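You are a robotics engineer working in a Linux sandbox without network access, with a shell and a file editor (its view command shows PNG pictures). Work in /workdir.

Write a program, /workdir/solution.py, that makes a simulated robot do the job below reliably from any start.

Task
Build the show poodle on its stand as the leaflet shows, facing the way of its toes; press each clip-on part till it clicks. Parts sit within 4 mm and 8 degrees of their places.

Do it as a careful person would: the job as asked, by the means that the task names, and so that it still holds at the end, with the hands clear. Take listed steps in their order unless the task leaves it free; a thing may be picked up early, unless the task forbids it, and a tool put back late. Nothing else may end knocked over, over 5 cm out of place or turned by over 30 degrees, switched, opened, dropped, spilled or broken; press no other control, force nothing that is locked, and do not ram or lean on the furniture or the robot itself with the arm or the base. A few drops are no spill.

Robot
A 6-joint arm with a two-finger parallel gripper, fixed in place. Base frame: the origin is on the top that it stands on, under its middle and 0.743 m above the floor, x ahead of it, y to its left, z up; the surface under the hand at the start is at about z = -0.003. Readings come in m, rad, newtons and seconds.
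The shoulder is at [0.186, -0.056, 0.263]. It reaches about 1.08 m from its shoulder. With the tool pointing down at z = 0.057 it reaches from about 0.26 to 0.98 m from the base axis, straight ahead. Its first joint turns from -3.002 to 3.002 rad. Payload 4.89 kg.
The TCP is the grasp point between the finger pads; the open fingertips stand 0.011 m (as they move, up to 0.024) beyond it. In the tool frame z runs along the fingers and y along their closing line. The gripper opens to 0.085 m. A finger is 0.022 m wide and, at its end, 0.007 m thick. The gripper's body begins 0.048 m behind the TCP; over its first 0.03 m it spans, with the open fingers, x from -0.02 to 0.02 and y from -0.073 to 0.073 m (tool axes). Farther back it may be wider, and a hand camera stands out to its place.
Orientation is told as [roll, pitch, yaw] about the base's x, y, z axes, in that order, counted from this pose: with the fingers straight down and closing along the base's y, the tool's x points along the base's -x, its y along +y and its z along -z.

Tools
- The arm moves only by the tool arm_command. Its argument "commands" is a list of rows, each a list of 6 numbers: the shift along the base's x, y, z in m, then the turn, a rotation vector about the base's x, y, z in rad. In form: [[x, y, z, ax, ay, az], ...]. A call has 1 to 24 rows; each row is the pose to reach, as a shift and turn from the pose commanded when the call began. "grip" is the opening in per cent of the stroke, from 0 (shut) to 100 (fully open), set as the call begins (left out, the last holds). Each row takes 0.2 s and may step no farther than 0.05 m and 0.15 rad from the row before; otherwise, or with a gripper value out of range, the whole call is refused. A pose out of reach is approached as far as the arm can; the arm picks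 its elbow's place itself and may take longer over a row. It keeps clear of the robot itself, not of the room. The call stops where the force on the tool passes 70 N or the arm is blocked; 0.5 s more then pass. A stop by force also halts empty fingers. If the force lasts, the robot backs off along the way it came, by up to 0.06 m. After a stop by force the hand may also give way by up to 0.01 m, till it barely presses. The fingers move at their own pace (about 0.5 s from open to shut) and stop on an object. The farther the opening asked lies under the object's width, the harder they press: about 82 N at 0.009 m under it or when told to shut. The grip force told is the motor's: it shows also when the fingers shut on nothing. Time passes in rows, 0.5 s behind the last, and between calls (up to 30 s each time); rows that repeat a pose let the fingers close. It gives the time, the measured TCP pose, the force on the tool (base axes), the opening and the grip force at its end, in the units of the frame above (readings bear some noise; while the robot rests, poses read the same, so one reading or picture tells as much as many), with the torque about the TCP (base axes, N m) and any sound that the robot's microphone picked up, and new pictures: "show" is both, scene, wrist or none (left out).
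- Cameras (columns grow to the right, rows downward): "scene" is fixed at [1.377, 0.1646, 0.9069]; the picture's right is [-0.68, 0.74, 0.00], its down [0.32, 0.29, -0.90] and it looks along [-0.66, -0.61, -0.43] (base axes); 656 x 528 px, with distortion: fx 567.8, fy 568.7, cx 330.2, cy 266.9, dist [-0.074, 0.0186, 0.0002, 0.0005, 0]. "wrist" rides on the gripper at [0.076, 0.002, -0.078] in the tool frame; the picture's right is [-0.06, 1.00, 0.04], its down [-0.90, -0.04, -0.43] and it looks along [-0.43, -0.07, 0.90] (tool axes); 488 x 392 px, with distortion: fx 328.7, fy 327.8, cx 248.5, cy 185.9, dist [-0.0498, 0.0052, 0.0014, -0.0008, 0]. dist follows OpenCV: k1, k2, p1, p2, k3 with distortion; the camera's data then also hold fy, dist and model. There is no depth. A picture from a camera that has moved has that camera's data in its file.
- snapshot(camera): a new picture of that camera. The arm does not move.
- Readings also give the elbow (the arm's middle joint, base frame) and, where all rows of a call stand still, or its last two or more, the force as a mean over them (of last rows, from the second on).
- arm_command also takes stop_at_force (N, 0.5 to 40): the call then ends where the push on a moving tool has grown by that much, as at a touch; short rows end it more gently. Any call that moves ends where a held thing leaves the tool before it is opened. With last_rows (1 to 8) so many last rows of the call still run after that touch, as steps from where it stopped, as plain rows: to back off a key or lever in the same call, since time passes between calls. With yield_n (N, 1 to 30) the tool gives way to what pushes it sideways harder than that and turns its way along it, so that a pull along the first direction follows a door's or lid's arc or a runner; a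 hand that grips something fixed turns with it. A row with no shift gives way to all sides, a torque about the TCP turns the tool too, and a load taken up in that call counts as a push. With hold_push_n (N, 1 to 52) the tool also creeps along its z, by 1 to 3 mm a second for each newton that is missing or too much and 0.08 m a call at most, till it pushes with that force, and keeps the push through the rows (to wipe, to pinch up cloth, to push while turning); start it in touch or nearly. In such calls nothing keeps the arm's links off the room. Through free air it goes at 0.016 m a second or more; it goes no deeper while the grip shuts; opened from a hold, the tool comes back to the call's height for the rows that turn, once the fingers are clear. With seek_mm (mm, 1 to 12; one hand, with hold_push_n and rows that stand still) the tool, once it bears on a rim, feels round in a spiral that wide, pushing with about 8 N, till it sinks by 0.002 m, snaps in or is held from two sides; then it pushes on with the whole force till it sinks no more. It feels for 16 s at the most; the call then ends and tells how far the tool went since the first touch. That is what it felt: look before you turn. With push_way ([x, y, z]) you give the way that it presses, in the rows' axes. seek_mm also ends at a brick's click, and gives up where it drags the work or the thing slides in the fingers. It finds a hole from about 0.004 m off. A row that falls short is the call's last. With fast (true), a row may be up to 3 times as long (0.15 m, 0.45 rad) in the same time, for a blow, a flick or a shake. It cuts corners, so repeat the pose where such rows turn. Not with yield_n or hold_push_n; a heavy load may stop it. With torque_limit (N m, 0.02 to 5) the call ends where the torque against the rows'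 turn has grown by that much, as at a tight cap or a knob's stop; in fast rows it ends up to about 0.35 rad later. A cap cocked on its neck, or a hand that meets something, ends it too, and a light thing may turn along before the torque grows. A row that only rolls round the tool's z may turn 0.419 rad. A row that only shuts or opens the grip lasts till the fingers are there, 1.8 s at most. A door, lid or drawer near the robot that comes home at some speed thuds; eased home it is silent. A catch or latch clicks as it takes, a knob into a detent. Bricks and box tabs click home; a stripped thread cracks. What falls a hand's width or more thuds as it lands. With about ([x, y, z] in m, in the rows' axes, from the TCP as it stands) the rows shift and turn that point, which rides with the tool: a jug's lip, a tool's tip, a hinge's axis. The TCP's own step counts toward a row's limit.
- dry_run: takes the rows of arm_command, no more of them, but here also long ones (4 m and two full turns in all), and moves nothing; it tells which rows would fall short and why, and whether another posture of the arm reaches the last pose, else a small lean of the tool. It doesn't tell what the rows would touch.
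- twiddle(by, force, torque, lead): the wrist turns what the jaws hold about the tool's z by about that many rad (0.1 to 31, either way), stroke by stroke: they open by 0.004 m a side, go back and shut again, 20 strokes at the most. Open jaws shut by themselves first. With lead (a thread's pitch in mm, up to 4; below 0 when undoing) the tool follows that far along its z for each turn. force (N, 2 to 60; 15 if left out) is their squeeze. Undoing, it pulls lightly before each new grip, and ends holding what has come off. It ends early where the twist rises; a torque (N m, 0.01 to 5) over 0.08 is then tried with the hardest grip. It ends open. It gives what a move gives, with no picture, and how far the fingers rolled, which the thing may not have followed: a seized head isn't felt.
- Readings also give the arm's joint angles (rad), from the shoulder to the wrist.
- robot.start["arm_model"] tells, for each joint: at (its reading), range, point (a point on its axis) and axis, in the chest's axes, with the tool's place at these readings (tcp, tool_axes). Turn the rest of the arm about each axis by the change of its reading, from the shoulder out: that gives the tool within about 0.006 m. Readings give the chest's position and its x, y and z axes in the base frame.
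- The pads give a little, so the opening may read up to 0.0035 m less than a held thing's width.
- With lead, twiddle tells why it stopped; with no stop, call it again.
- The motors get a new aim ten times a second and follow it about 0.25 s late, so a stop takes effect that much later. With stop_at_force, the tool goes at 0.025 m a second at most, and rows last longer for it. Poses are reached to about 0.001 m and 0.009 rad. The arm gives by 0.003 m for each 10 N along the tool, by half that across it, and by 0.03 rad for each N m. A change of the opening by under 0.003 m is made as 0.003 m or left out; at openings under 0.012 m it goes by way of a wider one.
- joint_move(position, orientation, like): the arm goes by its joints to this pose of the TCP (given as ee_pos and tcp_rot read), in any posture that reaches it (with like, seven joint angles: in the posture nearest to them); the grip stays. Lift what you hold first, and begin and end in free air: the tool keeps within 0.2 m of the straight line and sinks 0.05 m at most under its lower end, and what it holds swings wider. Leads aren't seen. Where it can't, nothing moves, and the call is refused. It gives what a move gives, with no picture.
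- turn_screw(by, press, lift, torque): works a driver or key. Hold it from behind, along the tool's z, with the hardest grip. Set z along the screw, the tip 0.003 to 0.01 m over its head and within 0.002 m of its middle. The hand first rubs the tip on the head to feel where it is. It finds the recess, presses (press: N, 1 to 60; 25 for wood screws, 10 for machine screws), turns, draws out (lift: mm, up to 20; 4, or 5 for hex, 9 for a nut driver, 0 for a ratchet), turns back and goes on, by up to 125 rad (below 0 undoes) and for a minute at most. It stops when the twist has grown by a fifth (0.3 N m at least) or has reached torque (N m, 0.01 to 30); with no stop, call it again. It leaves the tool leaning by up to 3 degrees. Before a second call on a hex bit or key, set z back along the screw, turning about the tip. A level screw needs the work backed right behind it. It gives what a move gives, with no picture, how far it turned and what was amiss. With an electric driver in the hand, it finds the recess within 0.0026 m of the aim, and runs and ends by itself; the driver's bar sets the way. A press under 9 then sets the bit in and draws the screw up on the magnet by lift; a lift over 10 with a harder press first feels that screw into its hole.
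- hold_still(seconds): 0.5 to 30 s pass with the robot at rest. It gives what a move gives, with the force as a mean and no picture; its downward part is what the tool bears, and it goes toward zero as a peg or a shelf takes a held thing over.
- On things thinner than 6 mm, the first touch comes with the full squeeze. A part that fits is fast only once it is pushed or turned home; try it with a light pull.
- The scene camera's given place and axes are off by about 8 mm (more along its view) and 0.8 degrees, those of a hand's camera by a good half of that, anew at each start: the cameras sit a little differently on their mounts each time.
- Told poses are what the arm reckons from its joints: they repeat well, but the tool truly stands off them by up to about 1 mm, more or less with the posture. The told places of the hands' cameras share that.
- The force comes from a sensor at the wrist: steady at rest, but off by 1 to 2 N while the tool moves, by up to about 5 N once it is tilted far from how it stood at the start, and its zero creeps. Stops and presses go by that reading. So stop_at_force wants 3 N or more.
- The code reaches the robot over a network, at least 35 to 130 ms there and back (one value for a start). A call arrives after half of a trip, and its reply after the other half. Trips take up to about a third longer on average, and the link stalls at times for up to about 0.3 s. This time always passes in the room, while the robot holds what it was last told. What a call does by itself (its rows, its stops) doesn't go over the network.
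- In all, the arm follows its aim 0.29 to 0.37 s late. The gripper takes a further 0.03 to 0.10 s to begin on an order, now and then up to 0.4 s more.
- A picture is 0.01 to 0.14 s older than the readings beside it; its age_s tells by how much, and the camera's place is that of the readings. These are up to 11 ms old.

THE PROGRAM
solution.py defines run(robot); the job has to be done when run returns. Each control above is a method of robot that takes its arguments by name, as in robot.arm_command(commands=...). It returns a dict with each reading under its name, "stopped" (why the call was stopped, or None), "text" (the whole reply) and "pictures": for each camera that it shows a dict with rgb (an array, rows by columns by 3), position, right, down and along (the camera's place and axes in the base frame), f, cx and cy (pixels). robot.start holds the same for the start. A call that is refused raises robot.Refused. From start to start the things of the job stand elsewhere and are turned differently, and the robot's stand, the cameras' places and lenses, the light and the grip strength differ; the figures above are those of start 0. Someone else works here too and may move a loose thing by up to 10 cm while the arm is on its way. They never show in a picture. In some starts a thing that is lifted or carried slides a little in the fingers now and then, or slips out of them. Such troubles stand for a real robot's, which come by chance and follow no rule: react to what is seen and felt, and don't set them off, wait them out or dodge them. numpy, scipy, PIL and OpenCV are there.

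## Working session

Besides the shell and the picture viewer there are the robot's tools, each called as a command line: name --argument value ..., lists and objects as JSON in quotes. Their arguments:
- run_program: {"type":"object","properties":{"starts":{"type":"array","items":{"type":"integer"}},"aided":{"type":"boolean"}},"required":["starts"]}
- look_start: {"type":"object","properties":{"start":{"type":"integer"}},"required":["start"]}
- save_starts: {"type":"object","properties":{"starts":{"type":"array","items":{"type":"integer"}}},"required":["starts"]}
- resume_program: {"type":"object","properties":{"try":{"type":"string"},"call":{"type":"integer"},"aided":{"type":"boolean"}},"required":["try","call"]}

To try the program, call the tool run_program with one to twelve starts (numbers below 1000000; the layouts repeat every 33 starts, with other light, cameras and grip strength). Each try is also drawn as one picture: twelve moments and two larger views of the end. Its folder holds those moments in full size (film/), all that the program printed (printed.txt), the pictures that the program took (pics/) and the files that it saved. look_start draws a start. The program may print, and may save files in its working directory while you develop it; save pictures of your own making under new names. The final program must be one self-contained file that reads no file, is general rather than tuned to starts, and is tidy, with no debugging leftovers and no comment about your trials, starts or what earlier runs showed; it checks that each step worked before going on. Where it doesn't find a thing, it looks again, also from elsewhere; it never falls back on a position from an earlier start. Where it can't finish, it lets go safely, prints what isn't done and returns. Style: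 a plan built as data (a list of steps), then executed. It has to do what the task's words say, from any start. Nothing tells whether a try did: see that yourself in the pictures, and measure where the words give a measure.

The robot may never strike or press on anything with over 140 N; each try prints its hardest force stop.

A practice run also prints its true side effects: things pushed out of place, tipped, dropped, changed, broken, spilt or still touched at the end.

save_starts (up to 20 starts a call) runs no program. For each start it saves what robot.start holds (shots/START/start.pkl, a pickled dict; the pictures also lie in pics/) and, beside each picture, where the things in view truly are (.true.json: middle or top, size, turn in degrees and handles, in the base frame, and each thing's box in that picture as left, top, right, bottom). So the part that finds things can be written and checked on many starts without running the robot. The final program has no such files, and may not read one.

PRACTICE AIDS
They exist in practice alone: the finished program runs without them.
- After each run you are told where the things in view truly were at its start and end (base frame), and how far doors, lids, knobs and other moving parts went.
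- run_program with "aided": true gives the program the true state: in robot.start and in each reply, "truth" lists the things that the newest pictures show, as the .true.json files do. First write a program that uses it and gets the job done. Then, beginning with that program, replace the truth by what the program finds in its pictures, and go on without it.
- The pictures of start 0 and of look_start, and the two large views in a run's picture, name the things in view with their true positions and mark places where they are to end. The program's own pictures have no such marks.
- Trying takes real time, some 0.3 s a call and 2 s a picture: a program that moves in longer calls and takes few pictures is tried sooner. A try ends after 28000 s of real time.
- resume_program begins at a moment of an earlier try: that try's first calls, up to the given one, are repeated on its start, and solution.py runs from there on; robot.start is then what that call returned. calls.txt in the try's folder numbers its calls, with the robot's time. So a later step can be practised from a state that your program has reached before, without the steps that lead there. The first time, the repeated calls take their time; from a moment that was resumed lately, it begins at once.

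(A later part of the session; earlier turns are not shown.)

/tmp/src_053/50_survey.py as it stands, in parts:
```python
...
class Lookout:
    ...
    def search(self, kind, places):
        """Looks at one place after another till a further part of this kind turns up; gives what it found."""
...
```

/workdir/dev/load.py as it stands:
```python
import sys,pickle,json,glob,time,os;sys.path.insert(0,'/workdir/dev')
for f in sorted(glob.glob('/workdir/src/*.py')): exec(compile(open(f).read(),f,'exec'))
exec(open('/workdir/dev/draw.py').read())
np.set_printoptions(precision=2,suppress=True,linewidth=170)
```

```bash
cd /workdir && awk '/^STEP 16/{f=1} f' runs/054_start3058/trace.txt | grep -v GRASPS | cut -c1-190 | uniq > /tmp/t.txt; sed -n '31,58p;100,260p' /tmp/t.txt | grep -v "no place\|^ set_down$"
```

```text
  #1010 t1756 3 [0. 0. 0.] {'grip': 100.0} -> [ 404.  -164.7   75.5] F [1.2, 0.7, -1.5] gap 85.2/0 
  #1011 pic look
  #1013 t1761 21 [ 2.8  3.1 -2. ]  -> [ 407.8 -161.7   73.7] F [1.4, 0.2, -1.3] gap 85.2/0 
  #1014 t1762 4 [ 1.1 -0.3  2.7]  -> [ 409.  -161.7   76.4] F [1.5, 0.1, -0.7] gap 85.2/0 
  #1015 pic look
 measure tail [ 400.5 -144.4    3.6] moved [-1.8  0.2 -0.2] tilt 93  like 0.94 views 2
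  #1017 t1768 3 [0. 0. 0.] {'grip': 33.1} -> [ 409.  -161.6   76.4] F [1.4, 0.1, -0.9] gap 28.4/0 
  #1018 t1773 21 [-5.7 29.1 17.5]  -> [ 402.9 -132.1   94.3] F [0.4, 0.3, -2.0] gap 28.4/0 
  #1019 t1775 7 [ -8.4   4.4 -48.3]  -> [ 394.5 -127.9   45.6] F [0.1, 0.4, -2.0] gap 28.4/0 
  #1020 pic pick
 grasp w12.5 o28.1 m-4.5 tilt25 slant69 1
  #1021 t1778 7 [  3.4  -8.5 -18.4] {'stop_at_force': 6} -> [ 397.6 -136.3   27.6] F [-0.3, 0.7, -1.6] gap 28.4/0 
  #1022 t1779 3 [0. 0. 0.] {'grip': 1.7} -> [ 397.6 -136.3   27.5] F [-0.2, 0.6, -1.6] gap 9.6/82 
  gap 9.6/82 True
  #1023 t1781 4 [ 0.  0. 16.]  -> [ 397.7 -136.2   43.6] F [-0.3, 0.9, -2.7] gap 9.6/82 
  #1024 t1782 4 [ 0. -0. 20.]  -> [ 398.  -136.7   63.2] F [-0.3, 0.4, -2.9] gap 9.6/82 
  #1025 pic check_load
 load d [-0.   0.3 -2.2] base d [-0.2  0.2 -2.6] rot [ 0.1 -1.   0.3] slant 69.9 agree 0.78 
 fit
  #1027 t1788 12 [  9.4  -3.2 -11.1]  -> [ 407.  -140.4   52.5] F [0.6, 0.5, -1.1] gap 9.6/82 
  #1028 pic set_down
 load d [ 0.2 -0.   0.5] base d [ 0.2 -0.   0.5] rot [-0.  0. -0.] slant 69.9 agree 0.83 
  #1029 t1790 7 [  0.4   0.5 -20.8] {'stop_at_force': 5} -> [ 407.8 -139.9   31.4] F [0.5, 0.3, -1.0] gap 9.6/81 
  #1030 t1792 7 [-0.4  0.  -5.2] {'stop_at_force': 3} -> [ 407.7 -139.6   29. ] F [0.9, -0.2, -1.0] gap 9.6/81 {'stopped': 'row 5:force'}
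 let_go
  #1031 t1794 3 [0. 0. 0.] {'grip': 26.4} -> [ 407.7 -139.6   29. ] F [1.0, 0.3, -1.7] gap 22.0/0 
  #1032 t1796 6 [12.  12.1 44.9]  -> [ 419.1 -127.4   73.6] F [1.0, 0.4, -2.3] gap 22.0/0 
 grasp w12.4 o28.4 m-3.4 tilt25 slant66 1
  #1072 t1856 7 [ -8.2   3.  -20. ] {'stop_at_force': 6} -> [ 410.2 -149.8   27.6] F [1.5, 0.0, -0.3] gap 28.8/0 
  #1073 t1857 3 [0. 0. 0.] {'grip': 1.6} -> [ 410.3 -149.7   27.5] F [1.6, 0.0, -0.2] gap 10.0/82 
  gap 10.0/82 True
  #1074 t1859 4 [ 0.  0. 16.]  -> [ 410.2 -149.8   43.2] F [1.6, 0.1, -1.3] gap 10.0/81 
  #1075 t1860 3 [-0.  0. 20.]  -> [ 410.2 -149.9   63.6] F [1.4, -0.1, -1.2] gap 10.0/81 
  #1076 pic check_load
 load d [ 0.   0.2 -0.3] base d [-0.1  0.1 -0.7] rot [ 0.1 -1.   0.2] slant 67.3 agree 0.79 
 fit
  #1078 t1874 21 [ 49.6 -19.4  34.4]  -> [ 450.1 -166.6   97.1] F [1.5, 0.3, -0.9] gap 0.0/66 {'stopped': 'stopped in row 18: the held thing left the tool; the commanded pose is now the meas
 TROUBLE the arm was stopped on its way (stopped in row 18: the held thing left the tool; the commanded pose is now the measured one)
  #1080 t1889 19 [ 74.3 -44.4 -44.1]  -> [ 524.2 -211.1   52.7] F [1.7, 1.1, -0.3] gap 0.0/66 
  #1081 pic set_down
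 load d [ 0.2 -0.5 -2.4] base d [ 6.  -0.5  5.7] rot [-0.1 26.4 -0.2] slant 40.9 agree 0.35 
 TROUBLE it slid in the fingers
  #1083 t1902 8 [-1.2 10.8  7.9]  -> [ 523.  -201.    61.3] F [1.4, 0.1, -1.2] gap 0.0/65 
  #1084 pic set_down
 load d [ 0.1 -0.3 -0.7] base d [ 0.2 -0.3 -0.7] rot [0.  0.1 0. ] slant 40.7 agree 0.38 
 home [ 522.7 -199.9   35. ]
  #1085 t1904 7 [ -0.3   1.1 -22.3] {'stop_at_force': 5} -> [ 523.  -199.7   38.6] F [1.8, 0.3, -0.4] gap 0.0/66 
  #1086 t1906 7 [-0.3 -0.2 -5.1] {'stop_at_force': 3} -> [ 523.  -199.5   33.3] F [1.5, 0.2, -0.9] gap 0.0/65 
 let_go
  #1087 t1908 3 [0. 0. 0.] {'grip': 26.2} -> [ 523.  -199.5   33.3] F [1.2, 0.4, -0.8] gap 22.0/0 
  #1088 t1910 6 [ 29.2 -11.7  36.3]  -> [ 551.8 -211.2   69.5] F [1.4, 0.3, -1.3] gap 22.0/0 
  #1090 t1914 13 [-33.8  -0.8  21.3]  -> [ 518.1 -211.8   91.3] F [1.4, -0.1, -1.6] gap 22.0/0 
  #1091 t1915 3 [0. 0. 0.] {'grip': 100.0} -> [ 518.2 -211.8   91.2] F [1.6, 0.0, -1.5] gap 85.2/0 
  #1092 pic look
  #1094 t1921 21 [ 1.7  3.3 -1.9]  -> [ 519.9 -208.6   89. ] F [1.8, 0.2, -0.8] gap 85.2/0 
  #1095 t1922 3 [0.2 0.4 2.1]  -> [ 519.8 -208.6   90.9] F [1.7, 0.3, -0.8] gap 85.2/0 
  #1096 pic look
  #1098 t1928 21 [ -6.   -4.2 133.7]  -> [ 513.7 -212.   225.2] F [1.9, 0.2, -0.9] gap 85.2/0 
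  #1099 t1933 21 [-19.5   6.8 -98.2]  -> [ 494.1 -205.5  126.9] F [0.7, 0.7, -0.8] gap 85.2/0 
  #1100 t1934 4 [  0.   0. -35.]  -> [ 494.2 -205.6   91.7] F [0.2, 0.8, -0.9] gap 85.2/0 
  #1101 pic look
 measure tail [ 508.2 -194.2   19. ] moved [0. 0. 0.] tilt 0  GONE
 SEARCH tail [ 508.2 -194.2   19. ] 1
  #1103 t1940 21 [-98.9   5.8  99.4]  -> [ 395.7 -199.7  191.4] F [0.7, 0.6, -1.7] gap 85.2/0 
  #1104 pic look
  #1106 t1945 21 [117.8 -83.   47.9]  -> [ 513.4 -282.5  239.1] F [1.4, 0.1, -1.1] gap 85.2/0 
  #1107 t1948 12 [ 43.1 -13.7 -48.3]  -> [ 556.1 -296.6  191.2] F [1.9, 0.1, 0.0] gap 85.2/0 
  #1108 pic look
  #1110 t1954 21 [  5.1 134.9  -5.8]  -> [ 561.8 -162.   184.8] F [0.9, 0.0, -1.8] gap 85.2/0 
  #1111 t1957 15 [-14.9  73.9   5.6]  -> [546.6 -87.7 191. ] F [0.8, -0.2, -2.2] gap 85.2/0 
  #1112 pic look
  #1114 t1965 21 [-143.2  -90.8 -105. ]  -> [ 403.2 -178.8   86.3] F [0.6, 0.4, -1.4] gap 85.2/0 
  #1115 t1966 2 [-0.   0.  -9.2]  -> [ 403.1 -179.    76.3] F [0.1, 0.0, -1.2] gap 85.2/0 
  #1116 pic look
  #1118 t1972 21 [ -8.1 -18.2  -2. ]  -> [ 395.  -196.9   74.6] F [0.7, 0.4, -1.9] gap 85.2/0 
  #1119 t1973 3 [ 1.2 -3.1  4.6]  -> [ 396.9 -199.5   79.3] F [0.2, 0.3, -2.1] gap 85.2/0 
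  #1120 pic look
 measure tail [ 395.4 -194.8    4.2] moved [ 0.3 -0.1 -0.2] tilt 91  like 0.92 views 2
  #1122 t1977 3 [0. 0. 0.] {'grip': 33.8} -> [ 396.8 -199.5   79.2] F [0.6, 0.4, -1.7] gap 29.2/0 
  #1123 t1980 13 [ -0.5   6.8 -31.9]  -> [ 395.8 -192.9   47.3] F [1.1, -0.1, -1.0] gap 29.2/0 
  #1124 pic pick
 grasp w12.7 o28.7 m-7.3 tilt0 slant91 2
  #1125 t1983 7 [  0.3   0.5 -22.4] {'stop_at_force': 6} -> [ 396.  -193.    24.7] F [1.4, 0.0, -1.1] gap 29.2/0 
  #1126 t1984 2 [0.1 0.6 0.2]  -> [ 396.9 -192.    24.4] F [1.4, -0.3, -1.2] gap 29.2/0 
  #1127 t1985 2 [-0.8 -0.4  0.5]  -> [ 395.4 -192.3   25.8] F [1.7, 0.1, -1.5] gap 29.2/0 
  #1128 t1986 2 [ 0.7 -0.1 -0.9]  -> [ 396.1 -192.9   24.6] F [1.1, 0.2, -1.1] gap 29.2/0 
  #1129 t1988 3 [0. 0. 0.] {'grip': 1.9} -> [ 396.1 -192.9   24.5] F [0.9, 0.3, -1.2] gap 12.4/82 
  gap 12.4/82 True
  #1130 t1990 4 [ 0.  0. 16.]  -> [ 396.1 -192.7   40.8] F [1.4, 0.1, -1.7] gap 12.4/82 
  #1131 t1991 3 [-0.  0. 20.]  -> [ 396.2 -192.7   60.8] F [1.6, -0.1, -2.5] gap 12.4/82 
  #1132 pic check_load
 load d [-0.1  0.3  0.8] base d [-0.1  0.2  0.8] rot [0.  0.  0.1] slant 91.2 agree 0.96 
 fit
  #1134 t1997 8 [  7.1  50.  -10.1]  -> [ 403.4 -142.8   51.7] F [0.7, 0.1, 3.0] gap 11.2/82 
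  #1135 pic set_down
 load d [  0.6  -0.6 -10.5] base d [  0.6  -0.6 -11.1] rot [ 0.  -1.6 -0.2] slant 92.8 agree 0.34 
 TROUBLE it slid in the fingers
  #1137 t2004 3 [-0.7  0.9  0.5]  -> [ 403.  -141.4   52.3] F [1.0, 0.0, 2.5] gap 11.2/81 
  #1138 pic set_down
 load d [ 0.2 -0.3 -0.4] base d [ 0.2 -0.2 -0.8] rot [ 0.  -0.9 -0. ] slant 93.6 agree 0.48 
  #1139 t2006 7 [ -0.6  -0.1 -21.6] {'stop_at_force': 5} -> [ 403.1 -141.4   52.3] F [1.4, -0.7, -0.8] gap 11.2/82 {'stopped': 'row 2:force'}
  #1140 t2007 7 [ -0.7  -0.1 -21.6] {'stop_at_force': 5} -> [ 403.3 -141.3   52.3] F [1.5, -0.6, -0.1] gap 11.2/82 {'stopped': 'row 2:force'}
  #1141 t2008 7 [ -0.9  -0.2 -21.6] {'stop_at_force': 5} -> [ 403.2 -141.2   52.4] F [1.4, -0.4, -0.6] gap 11.2/82 {'stopped': 'row 2:force'}
  #1142 t2009 2 [-0.5 -0.7 -0.2]  -> [ 402.6 -141.8   52.5] F [0.8, 0.0, -1.7] gap 11.2/82 
  #1144 t2016 6 [ 1.   0.3 -0.8]  -> [ 403.1 -141.5   52.5] F [1.2, 0.8, 2.2] gap 11.2/82 
  #1145 pic set_down
 load d [0.1 0.1 1.4] base d [0.1 0.1 1.4] rot [-0.  -0.2  0.1] slant 93.8 agree 0.44 
  #1146 t2018 7 [  0.7   0.1 -20.4] {'stop_at_force': 5} -> [ 403.2 -141.6   52.6] F [1.5, -0.8, -0.8] gap 11.2/82 {'stopped': 'row 2:force'}
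  #1147 t2019 7 [  0.6   0.2 -20.5] {'stop_at_force': 5} -> [ 403.1 -141.5   52.6] F [1.6, -0.4, -0.6] gap 11.2/81 {'stopped': 'row 2:force'}
  #1148 t2020 7 [  0.7   0.1 -20.5] {'stop_at_force': 5} -> [ 403.2 -141.6   52.6] F [1.6, -0.6, -0.9] gap 11.2/82 {'stopped': 'row 2:force'}
  #1149 t2021 2 [ 0.4  0.1 -0.9]  -> [ 403.9 -142.3   52.4] F [0.6, 0.1, 1.7] gap 11.2/82 
  #1151 t2028 5 [1.1 0.4 0.7]  -> [ 404.5 -141.1   52.3] F [1.0, -0.4, -1.3] gap 11.2/82 
  #1152 pic set_down
 load d [ 0.1 -0.2 -1.8] base d [ 0.9 -0.2 -6.2] rot [ -0.  -11.6   0. ] slant 105.4 agree 0.35 
 TROUBLE it slid in the fingers
  #1154 t2038 5 [ 1.7  0.7 -1.9]  -> [ 407.3 -140.1   54.5] F [1.1, 2.9, 10.7] gap 11.2/82 
  #1155 pic set_down
 load d [0.1 0.1 0.8] base d [0.1 0.  0.7] rot [-0.  -0.1  0. ] slant 105.6 agree 0.42 
  #1156 t2039 8 [ -0.9  -0.1 -24.3] {'stop_at_force': 5} -> [ 407.3 -140.3   54.6] F [1.2, -0.3, -1.1] gap 11.2/82 {'stopped': 'row 2:force'}
  #1157 t2040 2 [-1.1 -0.1 -4.2]  -> [ 406.9 -140.5   54.5] F [1.6, 2.2, 9.5] gap 11.2/81 
  #1159 t2048 6 [-2.4  1.2 -3.3]  -> [ 405.5 -140.6   54.5] F [2.4, 0.3, 16.9] gap 11.2/82 
  #1160 pic set_down
 load d [ 0.   0.  -0.7] base d [ 0.1 -0.1 -0.8] rot [-0.1 -0.3  0.2] slant 105.9 agree 0.45 
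  #1161 t2049 8 [ -1.    1.2 -25. ] {'stop_at_force': 5} -> [ 405.  -140.2   54.4] F [1.6, -0.1, -0.8] gap 11.2/82 {'stopped': 'row 2:force'}
  #1162 t2050 2 [-0.5  0.9 -3.2]  -> [ 404.1 -139.9   54.5] F [2.4, -2.0, 6.3] gap 11.2/82 
  #1164 t2057 8 [ 3.6 -2.  -4. ]  -> [ 407.1 -140.4   54.3] F [-2.2, 3.0, 21.7] gap 11.2/81 
  #1165 pic set_down
 load d [0.1 0.  0.5] base d [0.2 0.  0.5] rot [-0.  -0.1  0. ] slant 105.9 agree 0.42 
  #1166 t2058 8 [  0.9  -1.4 -24.4] {'stop_at_force': 5} -> [ 407.2 -140.8   54.3] F [1.5, -0.3, -0.6] gap 11.2/82 {'stopped': 'row 2:force'}
  #1167 t2059 2 [ 0.5 -1.1 -3.8]  -> [ 407.3 -141.1   54.2] F [0.4, 3.5, 11.6] gap 11.2/82 
  #1169 t2066 12 [-4.9  2.2 -3.3]  -> [ 403.9 -139.8   54.2] F [3.7, 0.4, 18.0] gap 11.2/82 
  #1170 pic set_down
 load d [  0.5  -0.  -10.5] base d [  5.1  -0.  -19. ] rot [  0.  -25.2  -0. ] slant 131.2 agree 0.54 
 TROUBLE it slid in the fingers
  #1171 t2092 12 [  0.    0.  -54.2] {'stop_at_force': 5} -> [ 402.5 -139.8   54.1] F [1.1, -0.1, 1.3] gap 11.2/83 {'stopped': 'row 2:force'}
 let_go
  #1172 t2093 3 [0. 0. 0.] {'grip': 36.7} -> [ 402.2 -139.7   54.1] F [0.8, 0.0, -2.3] gap 30.8/0 
  #1173 t2095 6 [-0.4 12.5 46.3]  -> [ 401.6 -127.1  100.4] F [0.6, 0.3, -2.4] gap 30.8/0 
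  #1174 t2098 13 [  0.    0.  339.6]  -> [ 400.9 -127.1  440. ] F [0.9, 0.2, -2.6] gap 30.8/0 
END call 1174 t 2098 cpu 559
```

```bash
cd /workdir && python3 dev/show.py 054_start3058 /tmp/m.png 1020c 1025c 1028c 1076c 1081c 1124c 1132c 1135c 1138c 1152c 1170c; grep -n "grasp w1[23]\.\|" /dev/null; for d in runs/05[14]_start* runs/03[5-9]_start*; do [ -f $d/trace.txt ] && echo $d $(awk '/^STEP 16/{f=1} /^STEP 17/{f=0} f' $d/trace.txt | grep -E '^ grasp|^  gap' | sed -E 's/ grasp (w[0-9.]+) o[0-9.]+ m[-0-9.]+ (tilt[0-9]+) (slant[0-9]+) ./| \1 \2 \3/; s/True//; s/\/[0-9]+//'); done | cut -c1-260
```

```text
runs/051_start3017 | w14.2 tilt25 slant67 gap 13.2 | w14.1 tilt0 slant0 gap 14.0
runs/051_start3020 | w45.2 tilt26 slant90 gap 34.6 False | w45.2 tilt26 slant90 gap 34.6 False | w45.2 tilt6 slant90 gap 44.3 | w12.8 tilt25 slant67 gap 9.7 | w12.8 tilt25 slant67 gap 11.2 | w12.8 tilt25 slant66 gap 10.8 | w13.0 tilt1 slant1 gap 13.0
runs/051_start3023
runs/051_start3025
runs/054_start3027 | w12.7 tilt17 slant104 gap 10.7 | w12.4 tilt25 slant67 gap 10.0 | w12.4 tilt0 slant0 gap 12.5
runs/054_start3028 | w14.1 tilt12 slant103 gap 13.6 | w14.1 tilt25 slant67 gap 13.2 | w14.0 tilt0 slant0 gap 13.6
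runs/054_start3029 | w14.0 tilt25 slant67 gap 12.4 | w13.7 tilt0 slant0 gap 13.3
runs/054_start3030 | w13.8 tilt25 slant67 gap 12.4 | w14.0 tilt1 slant0 gap 13.2
runs/054_start3031 | w48.0 tilt2 slant90 gap 46.8 | w13.8 tilt25 slant66 gap 12.4 | w13.7 tilt0 slant0 gap 13.2
runs/054_start3032 | w12.9 tilt31 slant60 gap 10.0 | w13.4 tilt0 slant0 gap 13.3
runs/054_start3033 | w13.0 tilt0 slant91 gap 12.0 | w12.4 tilt25 slant67 gap 10.0 | w12.5 tilt0 slant0 gap 12.0
runs/054_start3034 | w12.7 tilt0 slant93 gap 12.2 | w12.6 tilt25 slant66 gap 10.3 | w12.5 tilt0 slant0 gap 12.2 | w12.7 tilt0 slant0 gap 12.2
runs/054_start3035 | w14.1 tilt25 slant67 gap 12.8 | w14.1 tilt0 slant0 gap 14.1
runs/054_start3055 | w12.5 tilt25 slant67 gap 10.4 | w12.5 tilt0 slant0 gap 12.0 | w12.5 tilt0 slant0 gap 12.0
runs/054_start3056 | w13.8 tilt25 slant66 gap 12.5 | w13.8 tilt0 slant0 gap 13.6
runs/054_start3058 | w12.7 tilt0 slant91 gap 12.0 | w12.5 tilt25 slant69 gap 9.6 | w12.6 tilt0 slant93 gap 12.0 | w12.4 tilt25 slant66 gap 10.0 | w12.7 tilt0 slant91 gap 12.4
runs/035_start1004
runs/035_start1015 | w14.1 tilt12 slant105 gap 13.6 | w14.1 tilt25 slant67 gap 12.7 | w14.0 tilt0 slant0 gap 13.6
runs/035_start1018 | w48.1 tilt1 slant90 gap 46.8 | w13.7 tilt25 slant66 gap 12.4 | w13.7 tilt0 slant0 gap 13.2
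runs/035_start1019
runs/035_start1020 | w12.9 tilt0 slant92 gap 11.9 | w12.5 tilt25 slant67 gap 10.4 | w12.5 tilt0 slant0 gap 12.5
runs/035_start1021 | w12.7 tilt0 slant92 gap 12.5 | w12.4 tilt25 slant66 gap 10.9 | w12.7 tilt1 slant0 gap 11.9 | w12.6 tilt0 slant0 gap 12.5
runs/035_start990 | w12.6 tilt0 slant92 gap 11.9 | w12.4 tilt25 slant67 gap 10.4 | w12.4 tilt0 slant0 gap 11.9
runs/035_start991 | w12.9 tilt27 slant108 gap 12.0 | w12.9 tilt0 slant92 gap 12.4 | w12.7 tilt0 slant93 gap 12.0 | w12.8 tilt0 slant92 gap 12.8 | w12.8 tilt0 slant92 gap 12.4 | w12.5 tilt25 slant67 gap 10.4 | w12.8 tilt0 slant0 gap 12.4
runs/035_start995 | w13.8 tilt0 slant92 gap 13.1 | w13.8 tilt0 slant92 gap 13.1 | w13.8 tilt0 slant92 gap 13.1 | w13.9 tilt0 slant93 gap 13.1 | w13.9 tilt0 slant92 gap 13.6 | w13.9 tilt0 slant93 gap 13.1 | w13.9 tilt0 slant92 gap 13.1 | w13.8 tilt0 slant93 gap
runs/035_start998 | w12.5 tilt12 slant65 gap 12.0 | w12.3 tilt1 slant0 gap 12.0
runs/035_start999 | w13.4 tilt25 slant66 gap 11.5 | w13.5 tilt1 slant0 gap 13.1
runs/037_start1000 | w14.2 tilt12 slant104 gap 13.6 | w13.9 tilt25 slant66 gap 12.2 | w13.9 tilt0 slant0 gap 13.6
runs/037_start1010
runs/037_start1022 | w14.2 tilt25 slant65 gap 13.2 | w14.1 tilt1 slant0 gap 13.7
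runs/037_start1028 | w13.8 tilt0 slant92 gap 13.3 | w13.7 tilt25 slant66 gap 12.9 | w13.7 tilt0 slant0 gap 13.7
runs/037_start1037 | w14.2 tilt25 slant67 gap 13.1 | w14.1 tilt1 slant0 gap 13.7
runs/037_start1052 | w13.5 tilt23 slant70 gap 11.5 | w13.4 tilt25 slant66 gap 11.5 | w13.4 tilt0 slant0 gap 13.3
runs/037_start992 | w49.5 tilt2 slant90 gap 48.1 | w14.0 tilt25 slant66 gap 12.4 | w13.9 tilt0 slant0 gap 13.5
runs/037_start996 | w12.7 tilt25 slant67 gap 11.2 | w13.0 tilt25 slant66 gap 11.2 | w12.7 tilt1 slant0 gap 13.0
runs/039_start3010
```

View /tmp/m.png

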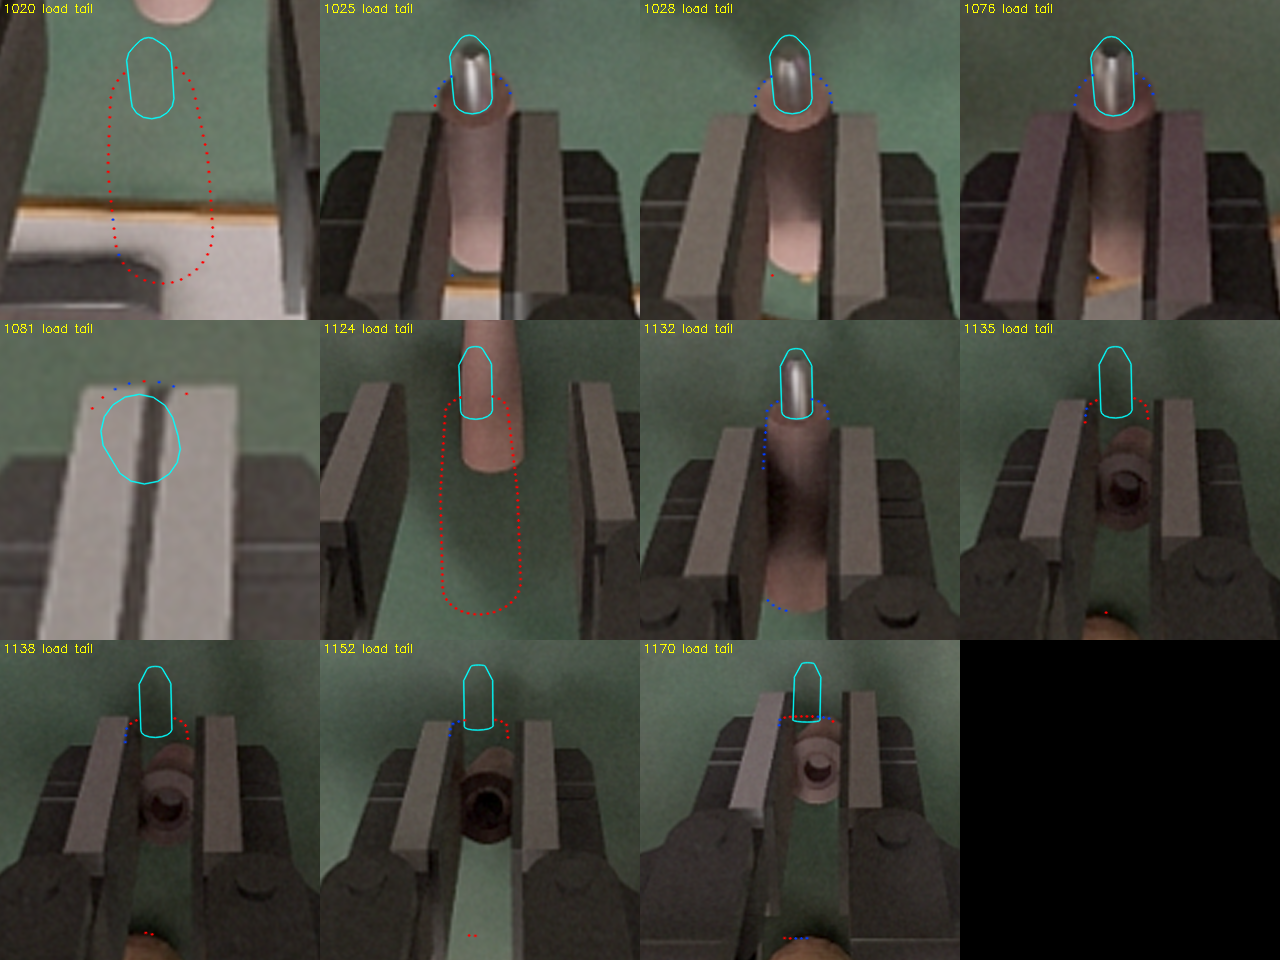

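```bash
cd /workdir && python3 - <<'E'
import glob,re,collections,numpy as np
D=collections.defaultdict(list); low=[]
for f in sorted(glob.glob('runs/03[5-9]*/trace.txt')+glob.glob('runs/05*/trace.txt')):
    k='s'
    for l in open(f):
        if l.startswith('STEP'): k=' '.join(l.split()[2:l.split().index('call')])
        if l.startswith(' load d'):
            a=float(re.search(r'agree (\S+)',l)[1]); D[k].append(a)
            if a<.58 and '3058' not in f: low.append((f.split('/')[1],k,l.strip()[:170]))
for k,v in D.items(): print(k,len(v),np.percentile(v,[0,2,10,50]).round(2))
for l in low: print(*l)
E
grep -n "SURVEY\|   s " runs/054_start3035/trace.txt | cut -c1-140; grep -n "measure body" runs/054_start3035/trace.txt; grep -n "SURVEY\|   s hind\|measure hind" runs/054_start3030/trace.txt | cut -c1-170
```

```text
ankle cuff 425 [0.43 0.69 0.8  0.91]
hind leg 387 [0.41 0.65 0.79 0.91]
foreleg 384 [0.05 0.6  0.73 0.89]
body 99 [0.5  0.52 0.57 0.68]
neck 97 [0.44 0.5  0.57 0.77]
mane ring 97 [0.08 0.31 0.64 0.8 ]
collar 109 [0.49 0.5  0.55 0.73]
head 108 [0.35 0.58 0.78 0.86]
ear 300 [0.3  0.74 0.89 0.97]
topknot 93 [0.7  0.73 0.84 0.92]
tail 247 [0.23 0.35 0.67 0.94]
pompom 89 [0.71 0.78 0.85 0.94]
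s 8 [0.67 0.67 0.68 0.96]
035_start1018 foreleg load d [ 0.1  0.2 -2.7] base d [ 0.7 -0.1 -2.8] rot [ 0.5  1.  -0. ] slant 1.3 agree 0.53
035_start1018 collar load d [-0.   0.1  0.5] base d [-0.1  0.1  0.5] rot [-0.  -0.9 -0. ] slant 0.5 agree 0.55
035_start1018 tail load d [ 1.3  0.5 -0.6] base d [ 1.3  0.5 -0.6] rot [-0.  -0.1  0. ] slant 90.1 agree 0.49
035_start1020 hind leg load d [ 0.  -0.2 -0.7] base d [-1.2 -0.4 -0. ] rot [ 0.4 -2.4 -0.2] slant 26.3 agree 0.41
035_start1020 collar load d [-0.7 -0.2  8. ] base d [ 1.7 -0.2  7.4] rot [ 0.  27.7  0. ] slant 27.5 agree 0.55
035_start1020 ear load d [ 1.3  0.1 -0.5] base d [-1.3  0.1  0.9] rot [-0.  -9.5 -0. ] slant 23.3 agree 0.30
035_start1021 hind leg load d [ 1.7 -0.  -0.6] base d [ 6.   0.2 -1. ] rot [-0.3  7.   0.1] slant 7.8 agree 0.57
035_start1021 collar load d [-0.   0.1  0.4] base d [-0.1  0.1  0.4] rot [-0.  -0.5  0. ] slant 0.8 agree 0.54
035_start1021 tail load d [2.1 0.  1.9] base d [-7.6  0.  -0.3] rot [  0.  -26.1   0. ] slant 25.8 agree 0.35
035_start990 neck load d [-0.4  0.   0.1] base d [-0.3 -0.   0.1] rot [0.1 0.  0. ] slant 1.8 agree 0.57
035_start990 collar load d [-0.  0.  0.] base d [ 0. -0.  0.] rot [0.2 0.4 0. ] slant 11.6 agree 0.56
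035_start991 collar load d [-0.2 -0.4  0.7] base d [-0.5 -0.4  0.7] rot [ 0.1 -2.5  0.1] slant 2.2 agree 0.51
035_start995 foreleg load d [0. 0. 0.] base d [0. 0. 0.] rot [0. 0. 0.] slant 61.8 agree 0.05
035_start995 foreleg load d [ 1.2 -1.6 -2.7] base d [ 3.3 -0.4  0.6] rot [-1.2  5.9 -1.3] slant 56.0 agree 0.39
035_start995 body load d [ 0.3  0.4 -0.5] base d [-0.2 -0.4 -0.5] rot [ 0.8 -0.5  0. ] slant 1.8 agree 0.56
035_start995 collar load d [-0.4  0.   0.1] base d [-0.5  0.   0.1] rot [-0.  -0.8  0. ] slant 1.4 agree 0.55
035_start995 ear load d [ 0.3  0.  -0.1] base d [-1.7 -0.1  0.2] rot [ 0.3 -5.9 -0.1] slant 5.4 agree 0.39
035_start998 hind leg load d [ 0.1  0.1 -1. ] base d [ 0.2  0.4 -1. ] rot [-0.5  0.2  0. ] slant 1.3 agree 0.44
035_start998 neck load d [-0.6 -0.2  0.3] base d [-0.2 -0.3  0.3] rot [0.2 1.  0. ] slant 2.0 agree 0.53
035_start998 neck load d [-0.1  0.   0.7] base d [-0.   0.   0.7] rot [-0.   0.1  0. ] slant 2.0 agree 0.50
035_start998 mane ring load d [ 0.1  0.2 -0.4] base d [ 0.3  0.1 -0.4] rot [0.2 1.1 0. ] slant 1.2 agree 0.47
035_start998 mane ring load d [ 0.1 -0.2 -0.9] base d [ 1.  -0.2 -0.9] rot [-0.   5.2  0. ] slant 6.3 agree 0.09
035_start998 mane ring load d [ 0.2  0.1 -0.1] base d [ 0.4  0.2 -0.1] rot [-0.2  0.9  0.1] slant 7.2 agree 0.08
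035_start998 collar load d [-0.6 -0.4  0.5] base d [-0.6 -0.4  0.5] rot [ 0.1 -0.7  0. ] slant 0.4 agree 0.49
035_start999 body load d [ 0.3  0.2 -0.3] base d [-0.1  0.6 -0. ] rot [-0.5 -0.2 -0.4] slant 30.0 agree 0.57
035_start999 body load d [0.  0.  0.3] base d [ 0.4 -0.1  0.2] rot [0.2 0.3 0.3] slant 30.3 agree 0.57
035_start999 neck load d [-0.7 -0.   0.3] base d [-0.9 -0.1  0.3] rot [ 0.1 -0.6 -0. ] slant 0.5 agree 0.56
035_start999 collar load d [-0.5 -0.5  0.6] base d [-0.6 -0.5  0.6] rot [ 0.2 -0.9  0. ] slant 0.9 agree 0.55
037_start1000 body load d [ 0.1 -0.2  0.4] base d [-0.2 -0.1  0.5] rot [-0.1 -0.3  0. ] slant 10.9 agree 0.55
037_start1000 body load d [ 0.6  0.3 -0.2] base d [ 1.1  0.3 -0.3] rot [-0.   0.5 -0.1] slant 11.4 agree 0.52
037_start1000 neck load d [-0.1 -0.2  0.5] base d [-0.2 -0.2  0.5] rot [ 0.  -0.1  0. ] slant 1.9 agree 0.57
037_start1010 collar load d [-0.1  0.1  0.6] base d [-0.3  0.1  0.6] rot [-0.1 -1.9 -0. ] slant 1.4 agree 0.56
037_start1028 ankle cuff load d [ 0.5  0.6 -1.1] base d [-0.8  0.6 -1.1] rot [ 0.2 -5.4  0.1] slant 5.7 agree 0.48
037_start1028 mane ring load d [ 0.8  0.6 -0.6] base d [ 1.5  0.6 -0.6] rot [-0.   3.1 -0. ] slant 3.8 agree 0.33
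037_start1028 mane ring load d [ 0.3 -0.4 -0.6] base d [ 0.2 -0.4 -0.6] rot [ 0.2 -0.4 -0.1] slant 3.4 agree 0.49
037_start1028 collar load d [-0.2  0.1  0.1] base d [-0.3  0.1  0.1] rot [ 0.1 -0.9 -0. ] slant 0.8 agree 0.57
037_start1037 body load d [-0.2 -0.  -0.1] base d [-0.5 -0.  -0.1] rot [-0.  -0.3 -0. ] slant 0.6 agree 0.57
037_start1037 body load d [-0.2  0.3  0.2] base d [-0.2  0.1  0.2] rot [ 0.2 -0.1 -0. ] slant 1.0 agree 0.56
037_start1037 head load d [-0.  -0.2 -0.1] base d [-0.1 -0.2 -0.1] rot [ 0.  -0.1  0. ] slant 0.3 agree 0.57
037_start1052 tail load d [ 0.  0. -0.] base d [ 0.  0. -0.] rot [-0.  0. -0.] slant 0.1 agree 0.44
037_start992 body load d [-0.1  0.1  0.2] base d [ 0.4  0.1 -0. ] rot [0.  0.5 0. ] slant 25.2 agree 0.50
037_start996 tail load d [ 2.1 -0.5 -0.7] base d [-0.7 -0.5 -0.9] rot [ 0.  -7.2  0. ] slant 6.5 agree 0.36
051_start3017 foreleg load d [0. 0. 0.] base d [0. 0. 0.] rot [0. 0. 0.] slant 55.9 agree 0.11 err [-1.1 10.5  0. ] truetilt 86
051_start3017 foreleg load d [0. 0. 0.] base d [0. 0. 0.] rot [0. 0. 0.] slant 55.9 agree 0.07 err [9.5 1.3 1.4] truetilt 34
051_start3017 neck load d [-0.2 -0.2  0.2] base d [-0.2 -0.1  0.2] rot [-0.1  0.1  0. ] slant 1.8 agree 0.44 err [-0.5 -1.  -1.6] truetilt 2
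051_start3017 neck load d [-0.  0.  0.] base d [-0.  0.  0.] rot [-0.  0. -0.] slant 1.9 agree 0.46 err [-1.  -0.9 -1.1] truetilt 2
051_start3017 mane ring load d [-0.  -0.   0.3] base d [-0.2 -0.1  0.3] rot [ 0.3 -0.8  0.1] slant 1.1 agree 0.48 err [ 0.5 -1.  -0.4] truetilt 1
051_start3017 tail load d [ 2.2  0.3 -0.8] base d [-0.6  0.2 -0.9] rot [ 0.2 -6.3 -0. ] slant 6.3 agree 0.23
051_start3020 collar load d [-0.1 -0.   1.3] base d [-0.2 -0.   1.3] rot [-0.  -0.7 -0. ] slant 0.8 agree 0.51 err [-0.4 -1.3 -1.2] truetilt 1
051_start3020 head load d [-3.4  0.3  1.3] base d [-1.2  0.6  1.5] rot [ 0.8 -6.3 -0.2] slant 102.8 agree 0.35 err [-0.2 -0.8  2.2] truetilt 116
051_start3020 head load d [-0.4 -0.1  0.2] base d [0.3 0.1 0.3] rot [ 0.4 -1.8 -0.1] slant 101.8 agree 0.41 err [0.6 1.2 1. ] truetilt 38
051_start3023 collar load d [-0.1  0.2  1.1] base d [-0.2  0.2  1.1] rot [ 0.1 -1.   0. ] slant 1.4 agree 0.56 err [ 0.2  0.4 -0.1] truetilt 0
054_start3027 mane ring load d [-0.4  0.   0.1] base d [-0.6  0.   0.1] rot [-0.1 -1.  -0. ] slant 1.6 agree 0.45 err [ 0.4 -0.4  0.3] truetilt 0
054_start3028 neck load d [-0.1 -0.   0. ] base d [ 0.1 -0.1  0. ] rot [ 0.2  0.4 -0. ] slant 1.8 agree 0.57 err [ 0.9 -0.4 -0.4] truetilt 1
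054_start3028 mane ring load d [-0.1  0.1  0.3] base d [-0.2  0.1  0.3] rot [ 0.1 -0.6 -0.1] slant 0.8 agree 0.54 err [ 1.  -0.9 -0.5] truetilt 1
054_start3028 collar load d [-0.1  0.1  0.1] base d [-0.3  0.1  0.1] rot [ 0.  -1.9  0. ] slant 1.6 agree 0.49 err [ 0.5 -0.4  0.1] truetilt 0
054_start3030 body load d [ 0.4  0.2 -0.1] base d [0.1 0.2 0. ] rot [-0.1 -0.2 -0. ] slant 19.0 agree 0.56 err [-0.7  1.1  1.5] truetilt 1
054_start3030 body load d [ 0.1  0.1 -0.6] base d [ 0.3  0.  -0.6] rot [ 0.1  0.2 -0.1] slant 19.1 agree 0.53 err [0.2 0.4 0.9] truetilt 1
054_start3031 neck load d [-0.1  0.1  0.2] base d [-0.1  0.1  0.2] rot [-0.  0.  0.] slant 1.8 agree 0.50 err [ 0.5 -0.4 -0.7] truetilt 2
054_start3031 neck load d [-0.3  0.   0.1] base d [-0.3  0.   0.1] rot [-0.1 -0.  -0. ] slant 1.8 agree 0.54 err [-0.  -0.3 -0.1] truetilt 2
054_start3032 ankle cuff load d [ 0.1 -0.  -0.9] base d [ 0.3  0.  -1.1] rot [-0.2  1.2  0.1] slant 40.5 agree 0.43 err [ 0.9 -0.1  1. ] truetilt 8
054_start3032 body load d [-0.   0.   0.1] base d [-0.7  0.1  0.1] rot [-0.1 -0.7  0. ] slant 1.3 agree 0.57 err [0.3 0.3 0.1] truetilt 0
054_start3032 collar load d [-0.1 -0.1  0.4] base d [-0.1 -0.1  0.4] rot [ 0.1 -0.7  0. ] slant 1.1 agree 0.54 err [-0.4  1.  -0.5] truetilt 0
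054_start3033 collar load d [-0.1 -0.1  1. ] base d [-0.2 -0.1  1. ] rot [-0.  -0.8 -0. ] slant 2.4 agree 0.50 err [-0.2 -0.4 -1.5] truetilt 1
054_start3033 collar load d [-0.1  0.1  0.1] base d [-0.2  0.1  0.1] rot [-0.1 -2.1  0. ] slant 4.5 agree 0.52 err [-0.4 -0.3 -0.6] truetilt 2
054_start3033 tail load d [-2.1 -0.2  0.6] base d [ 1.5 -0.2  0.3] rot [-0.1  9.4  0. ] slant 9.7 agree 0.24
054_start3034 collar load d [-0.1 -0.1  0.9] base d [-0.2 -0.1  0.9] rot [ 0. -1.  0.] slant 1.1 agree 0.50 err [ 0.  -0.5 -0.5] truetilt 1
054_start3035 body load d [0.2 0.  0.4] base d [0.6 0.1 0.5] rot [-0.1  0.4  0.1] slant 30.8 agree 0.52 err [-0.1 -0.7  0.7] truetilt 0
054_start3035 body load d [-0.3 -0.2  0.1] base d [-0.4 -0.1  0.1] rot [-0.  -0.  -0.2] slant 30.8 agree 0.55 err [ 0.4 -0.7  0.9] truetilt 0
054_start3035 collar load d [ 0.1 -0.2  0.1] base d [ 0.4 -0.2  0.1] rot [-0.   2.9  0. ] slant 2.0 agree 0.53 err [-0.3  0.8  0.3] truetilt 1
054_start3055 foreleg load d [ 3.6 -0.   2.1] base d [ 9.5 -0.2 14.8] rot [ 0.2 23.   0.3] slant 53.8 agree 0.55 err [ 4.  -2.7 -4.2] truetilt 92
054_start3055 foreleg load d [-0.2  0.1  0.1] base d [-0.9 -0.1 -0.9] rot [ 0.2 -2.   0.3] slant 55.8 agree 0.54 err [-5.6  1.5  2.3] truetilt 25
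054_start3055 tail load d [ 2.4 -0.1  5.6] base d [-1.7 -0.1  5.2] rot [ -0.1 -10.8  -0. ] slant 10.8 agree 0.48
054_start3056 ankle cuff load d [ 0.  0. -0.] base d [ 0.6  0.  -0.3] rot [-0.   2.5  0. ] slant 26.3 agree 0.54 err [-1.9  0.6 -0.6] truetilt 3
054_start3056 neck load d [-0.1  0.   0. ] base d [-0.1  0.   0. ] rot [-0.1 -0.1 -0. ] slant 2.0 agree 0.50 err [ 0.4 -0.2 -0.9] truetilt 2
38:SURVEY scale 1.0589 bench -1.8 corr [-0.9 -0.1 -3. ] [-0.03, -0.34, -0.16] 17 parts 39 pegs
39:   s stand [ 439.8 -538.6   43.3] tilt 0 err [-0.2  0.4  2.3] truetilt 0
40:   s ankle cuff [ 525.2 -747.9   22.1] tilt 0 err [0.2 0.1 0.1] truetilt 0
41:   s ankle cuff [ 356.2 -190.4   22.4] tilt 0 err [0.2 0.6 0.4] truetilt 0
42:   s topknot [ 461.  -213.1   22.6] tilt 3 
43:   s ankle cuff [ 413.9 -768.8   22.2] tilt 1 err [-0.1  0.2  0.2] truetilt 0
44:   s ankle cuff [ 397.6 -718.4   22.2] tilt 0 err [0.6 0.6 0.2] truetilt 0
45:   s mane ring [ 563.4 -177.    19.1] tilt 1 err [0.4 1.  0.1] truetilt 0
46:   s pompom [ 386.8 -839.7   20.9] tilt 1 
47:   s ear [ 372.9 -417.6   10.3] tilt 100 err [-0.1  0.4  0.3] truetilt 100
48:   s tail [ 557.1 -259.7   14.1] tilt 90 
49:   s neck [ 391.8 -148.8   28.9] tilt 1 err [-0.2  0.2 -0.1] truetilt 0
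50:   s ear [ 504.6 -318.6   19.4] tilt 85 err [0.6 0.4 0.4] truetilt 85
51:   s head [ 443.2 -286.1   35.1] tilt 0 err [-0.8  0.9  1.1] truetilt 0
52:   s hind leg [ 340.5 -754.3   21.9] tilt 82 err [0.5 0.7 0.9] truetilt 82
53:   s foreleg [ 309.3 -816.    18. ] tilt 88 err [0.3 1.  1. ] truetilt 88
54:   s collar [ 629.4 -295.8    4.9] tilt 1 err [0.4 0.2 0.9] truetilt 0
55:   s hind leg [ 139.2 -817.7   13.6] tilt 81 err [0.2 0.3 0.6] truetilt 81
56:   s foreleg [ 135.2 -863.3    9.7] tilt 87 err [0.2 0.7 0.7] truetilt 88
783: measure body [ 513.  -910.2   64.7] moved [-0.1  0.3  0. ] tilt 4 err [0.  0.8 0.7] truetilt 4 like 0.78 views 3
38:SURVEY scale 1.0443 bench -9.6 corr [-0.  -1.4  7. ] [-0.76, 0.02, 0.28] 17 parts 19 pegs
56:   s hind leg [ 796.9 -323.6   13.5] tilt 82 err [-0.1  0.4  0.5] truetilt 81
293: measure hind leg [ 799.8 -321.9   13.3] moved [ 2.9  1.7 -0.3] tilt 82 err [-0.2  0.1 -0.7] truetilt 81 like 0.91 views 2
326: measure hind leg [ 818.6 -119.2   37.6] moved [-0.   0.   0.3] tilt 0 err [-0.4 -0.2 -0.4] truetilt 0 like 1.00 views 2
356: measure hind leg [ 820.2 -120.    37.9] moved [-0.1  0.1  0.2] tilt 0 err [-0.8  0.  -0.1] truetilt 0 like 0.99 views 2
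469: measure hind leg [ 618.5 -348.4    5.5] moved [-0.1 -0.1  0.2] tilt 82 err [-0.5  0.6  0.5] truetilt 81 like 0.99 views 2
499: measure hind leg [794.9  55.4   4.6] moved [ 0.7  0.4 -0.2] tilt 82 err [-0.1 -0.6 -0.4] truetilt 82 like 0.98 views 2
529: measure hind leg [788.3  61.1  29.4] moved [-0.6  0.7  0.4] tilt 0 err [0.3 0.1 0.4] truetilt 0 like 0.99 views 2
```

```bash
cd /workdir && cat dev/bench_survey.py | head -40; cat dev/rawpics.py; sed -n 1,229p src/20_vision.py | grep -n "^def \|^class \|    def "
```

```text
__name__='x'; exec(open('/workdir/dev/show.py').read()); exec(open('/workdir/dev/rawpics.py').read())
cv2.setNumThreads(1)
import collections
old={**pickle.load(open('/tmp/bencha_0.pkl','rb')),**pickle.load(open('/tmp/bencha_1.pkl','rb'))}
runs=[r for r in allruns() if len(sys.argv)<3 or r.split('start')[1] in sys.argv[2:]]
os.makedirs('/tmp/rooms',exist_ok=True)
for run in runs[int(sys.argv[1])::2]:
    t0=time.time()
    try: b,V,get=replay(run)
    except Exception as e: print(run,'ERR',repr(e),flush=True); continue
    r=b.room; vs=[get(n) for n in [n for n in V if n>1][:16]]
    miss=collections.Counter(s.kind.name for s in PLAN)-collections.Counter(t.kind.name for t in r.loose)
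    new=[(t.kind.name,(t.centre*1e3).round().tolist(),round(float(likeness(t,best_views(vs,t.centre),r.things)),2)) for t in r.loose if not any(n==t.kind.name and length(c-t.centre)<.004 for n,c,a in old.get(run,[]))]
    print(run,'%.0fs'%(time.time()-t0),'MISSING %s'%dict(miss) if miss else '',new or '',flush=True)
    dump=lambda t:(t.kind.name, t.pose.p, t.pose.R, t.scale)
    pickle.dump(dict(n=0,start=startof(run),bench=r.bench, scale=r.scale, pegs=r.pegs, mats=[(m.pose.p, m.pose.R, m.half) for m in r.mats], leaf=(r.leaflet.kind.points, r.leaflet.pose.p, r.leaflet.pose.R),built=[dump(t) for t in r.built], loose=[dump(t) for t in r.loose], cam=(b.arm.camera.correction.p, b.arm.camera.correction.R, b.arm.camera.white), mount=(b.arm.mount.p, b.arm.mount.R), reading={x: y for x, y in b.arm.reading.items() if x != 'pictures'}),open(f'/workdir/runs/{run}/statereplay.pkl','wb'))
# views from a run's pics folder
def rawviews(run,cam=None):
    cam=cam or Camera(); V={}
    for f in sorted(glob.glob(f'/workdir/runs/{run}/pics/*_wrist.json'),key=lambda f:int(os.path.basename(f).split('_')[0])):
        n=int(os.path.basename(f).split('_')[0]); V[n]=f
    def get(n):
        p=json.load(open(V[n])); p['rgb']=cv2.imread(V[n][:-4]+'png')[...,::-1]; v=View(p,cam); v.n=n; return v
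    return V,get
def seeing(run,point,maxd=0.5):
    V,get=rawviews(run); out=[]
    for n,f in V.items():
        p=json.load(open(f)); d=np.array(point)-p['position']; l=np.array([d@p['right'],d@p['down'],d@p['along']])
        if l[2]>0 and length(d)<maxd and abs(l[0]/l[2])<.6 and abs(l[1]/l[2])<.5: out.append((n,round(length(d),2),round(float(np.hypot(*l[:2])/l[2]),2)))
    return out
def cropat(v,point,r=40,k=4):
    c=v.project(np.array(point)[None])[0]; M=np.array([[k,0,k*(r-c[0])],[0,k,k*(r-c[1])]])
    im=cv2.warpAffine((255*(v.rgb.clip(0,255)/255)**.8)[...,::-1].astype(np.uint8),M,(2*r*k,2*r*k),flags=cv2.INTER_CUBIC); cv2.putText(im,str(v.n),(3,14),0,.5,(0,255,255)); return im
def replay(run):
    "builder after a survey replayed from the run's pictures"
    st=startof(run); b=Builder(Fake(st)); V,get0=rawviews(run,b.arm.camera); it=iter([n for n in V if n>1])
    def get(n,gap=STROKE):
        v=get0(n); v.tool=v.told@b.arm.mount.inverse(); v.add_screen(fingers(v.tool,gap))
        if b.room.leaflet: v.add_screen(b.room.leaflet)
        return v
    b.lookout.from_above=lambda *a: [get(next(it))]
    b.arm.look=lambda t,d,c,*a,**k: [get(next(it)) for _ in range(c)]
    b.arm.rise=lambda *a: None
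    b.lookout.survey([s.kind for s in PLAN])
    return b,V,get

def startof(run):
    f=f'/workdir/runs/{run}/state0.pkl'
    return pickle.load(open(f,'rb'))['start'] if os.path.exists(f) else pickle.load(open(f'/workdir/shots/{run.split("start")[1]}/start.pkl','rb'))
def allruns():
    R={}
    for d in sorted(glob.glob('/workdir/runs/0*')):
        n=os.path.basename(d); k=int(n.split('start')[1])
        if n>'019' and len(glob.glob(d+'/pics/*.png'))>16 and (os.path.exists(d+'/state0.pkl') or not os.path.exists(d+'/log.pkl')) and os.path.exists(d+'/pics/001_wrist.png'): R[k]=n
    return [R[k] for k in sorted(R)]
def replayed(run):
    b=getstate(run,'replay'); V,get0=rawviews(run,b.arm.camera)
    def get(n,gap=STROKE):
        v=get0(n); v.tool=v.told@b.arm.mount.inverse(); v.add_screen(fingers(v.tool,gap)); v.add_screen(b.room.leaflet); return v
    return b,V,get
3:class Camera:
6:    def __init__(self):
11:class View:
14:    def __init__(self, picture, camera):
29:    def develop(self):
37:    def pose(self):
40:    def project(self, points):
44:    def rays(self, pixels):
48:    def uncovered(self, things, margin=0):
56:    def add_screen(self, thing):
60:    def sees(self, pixels):
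63:    def holds(self, pixels, margin=4):
67:def sample(image, pixels):
77:class Patch:
80:    def __init__(self, thing, piece, view):
90:    def distance(self, pixels):
93:    def border(self, spacing):
102:    def stands_before(self, points):
108:def patches(thing, view):
112:def outline(thing, view, others=(), spacing=2.5):
142:def find_edges(thing, view, reach, others=()):
168:def agreement(thing, views, others=()):
175:def adjust(things, views, stiffness, others=(), reaches=(6, 4, 2.5, 2), calibrate=False):
210:def edge_errors(thing, view, edges):
221:def ties(shift, tilt, axes=np.eye(3)):
```

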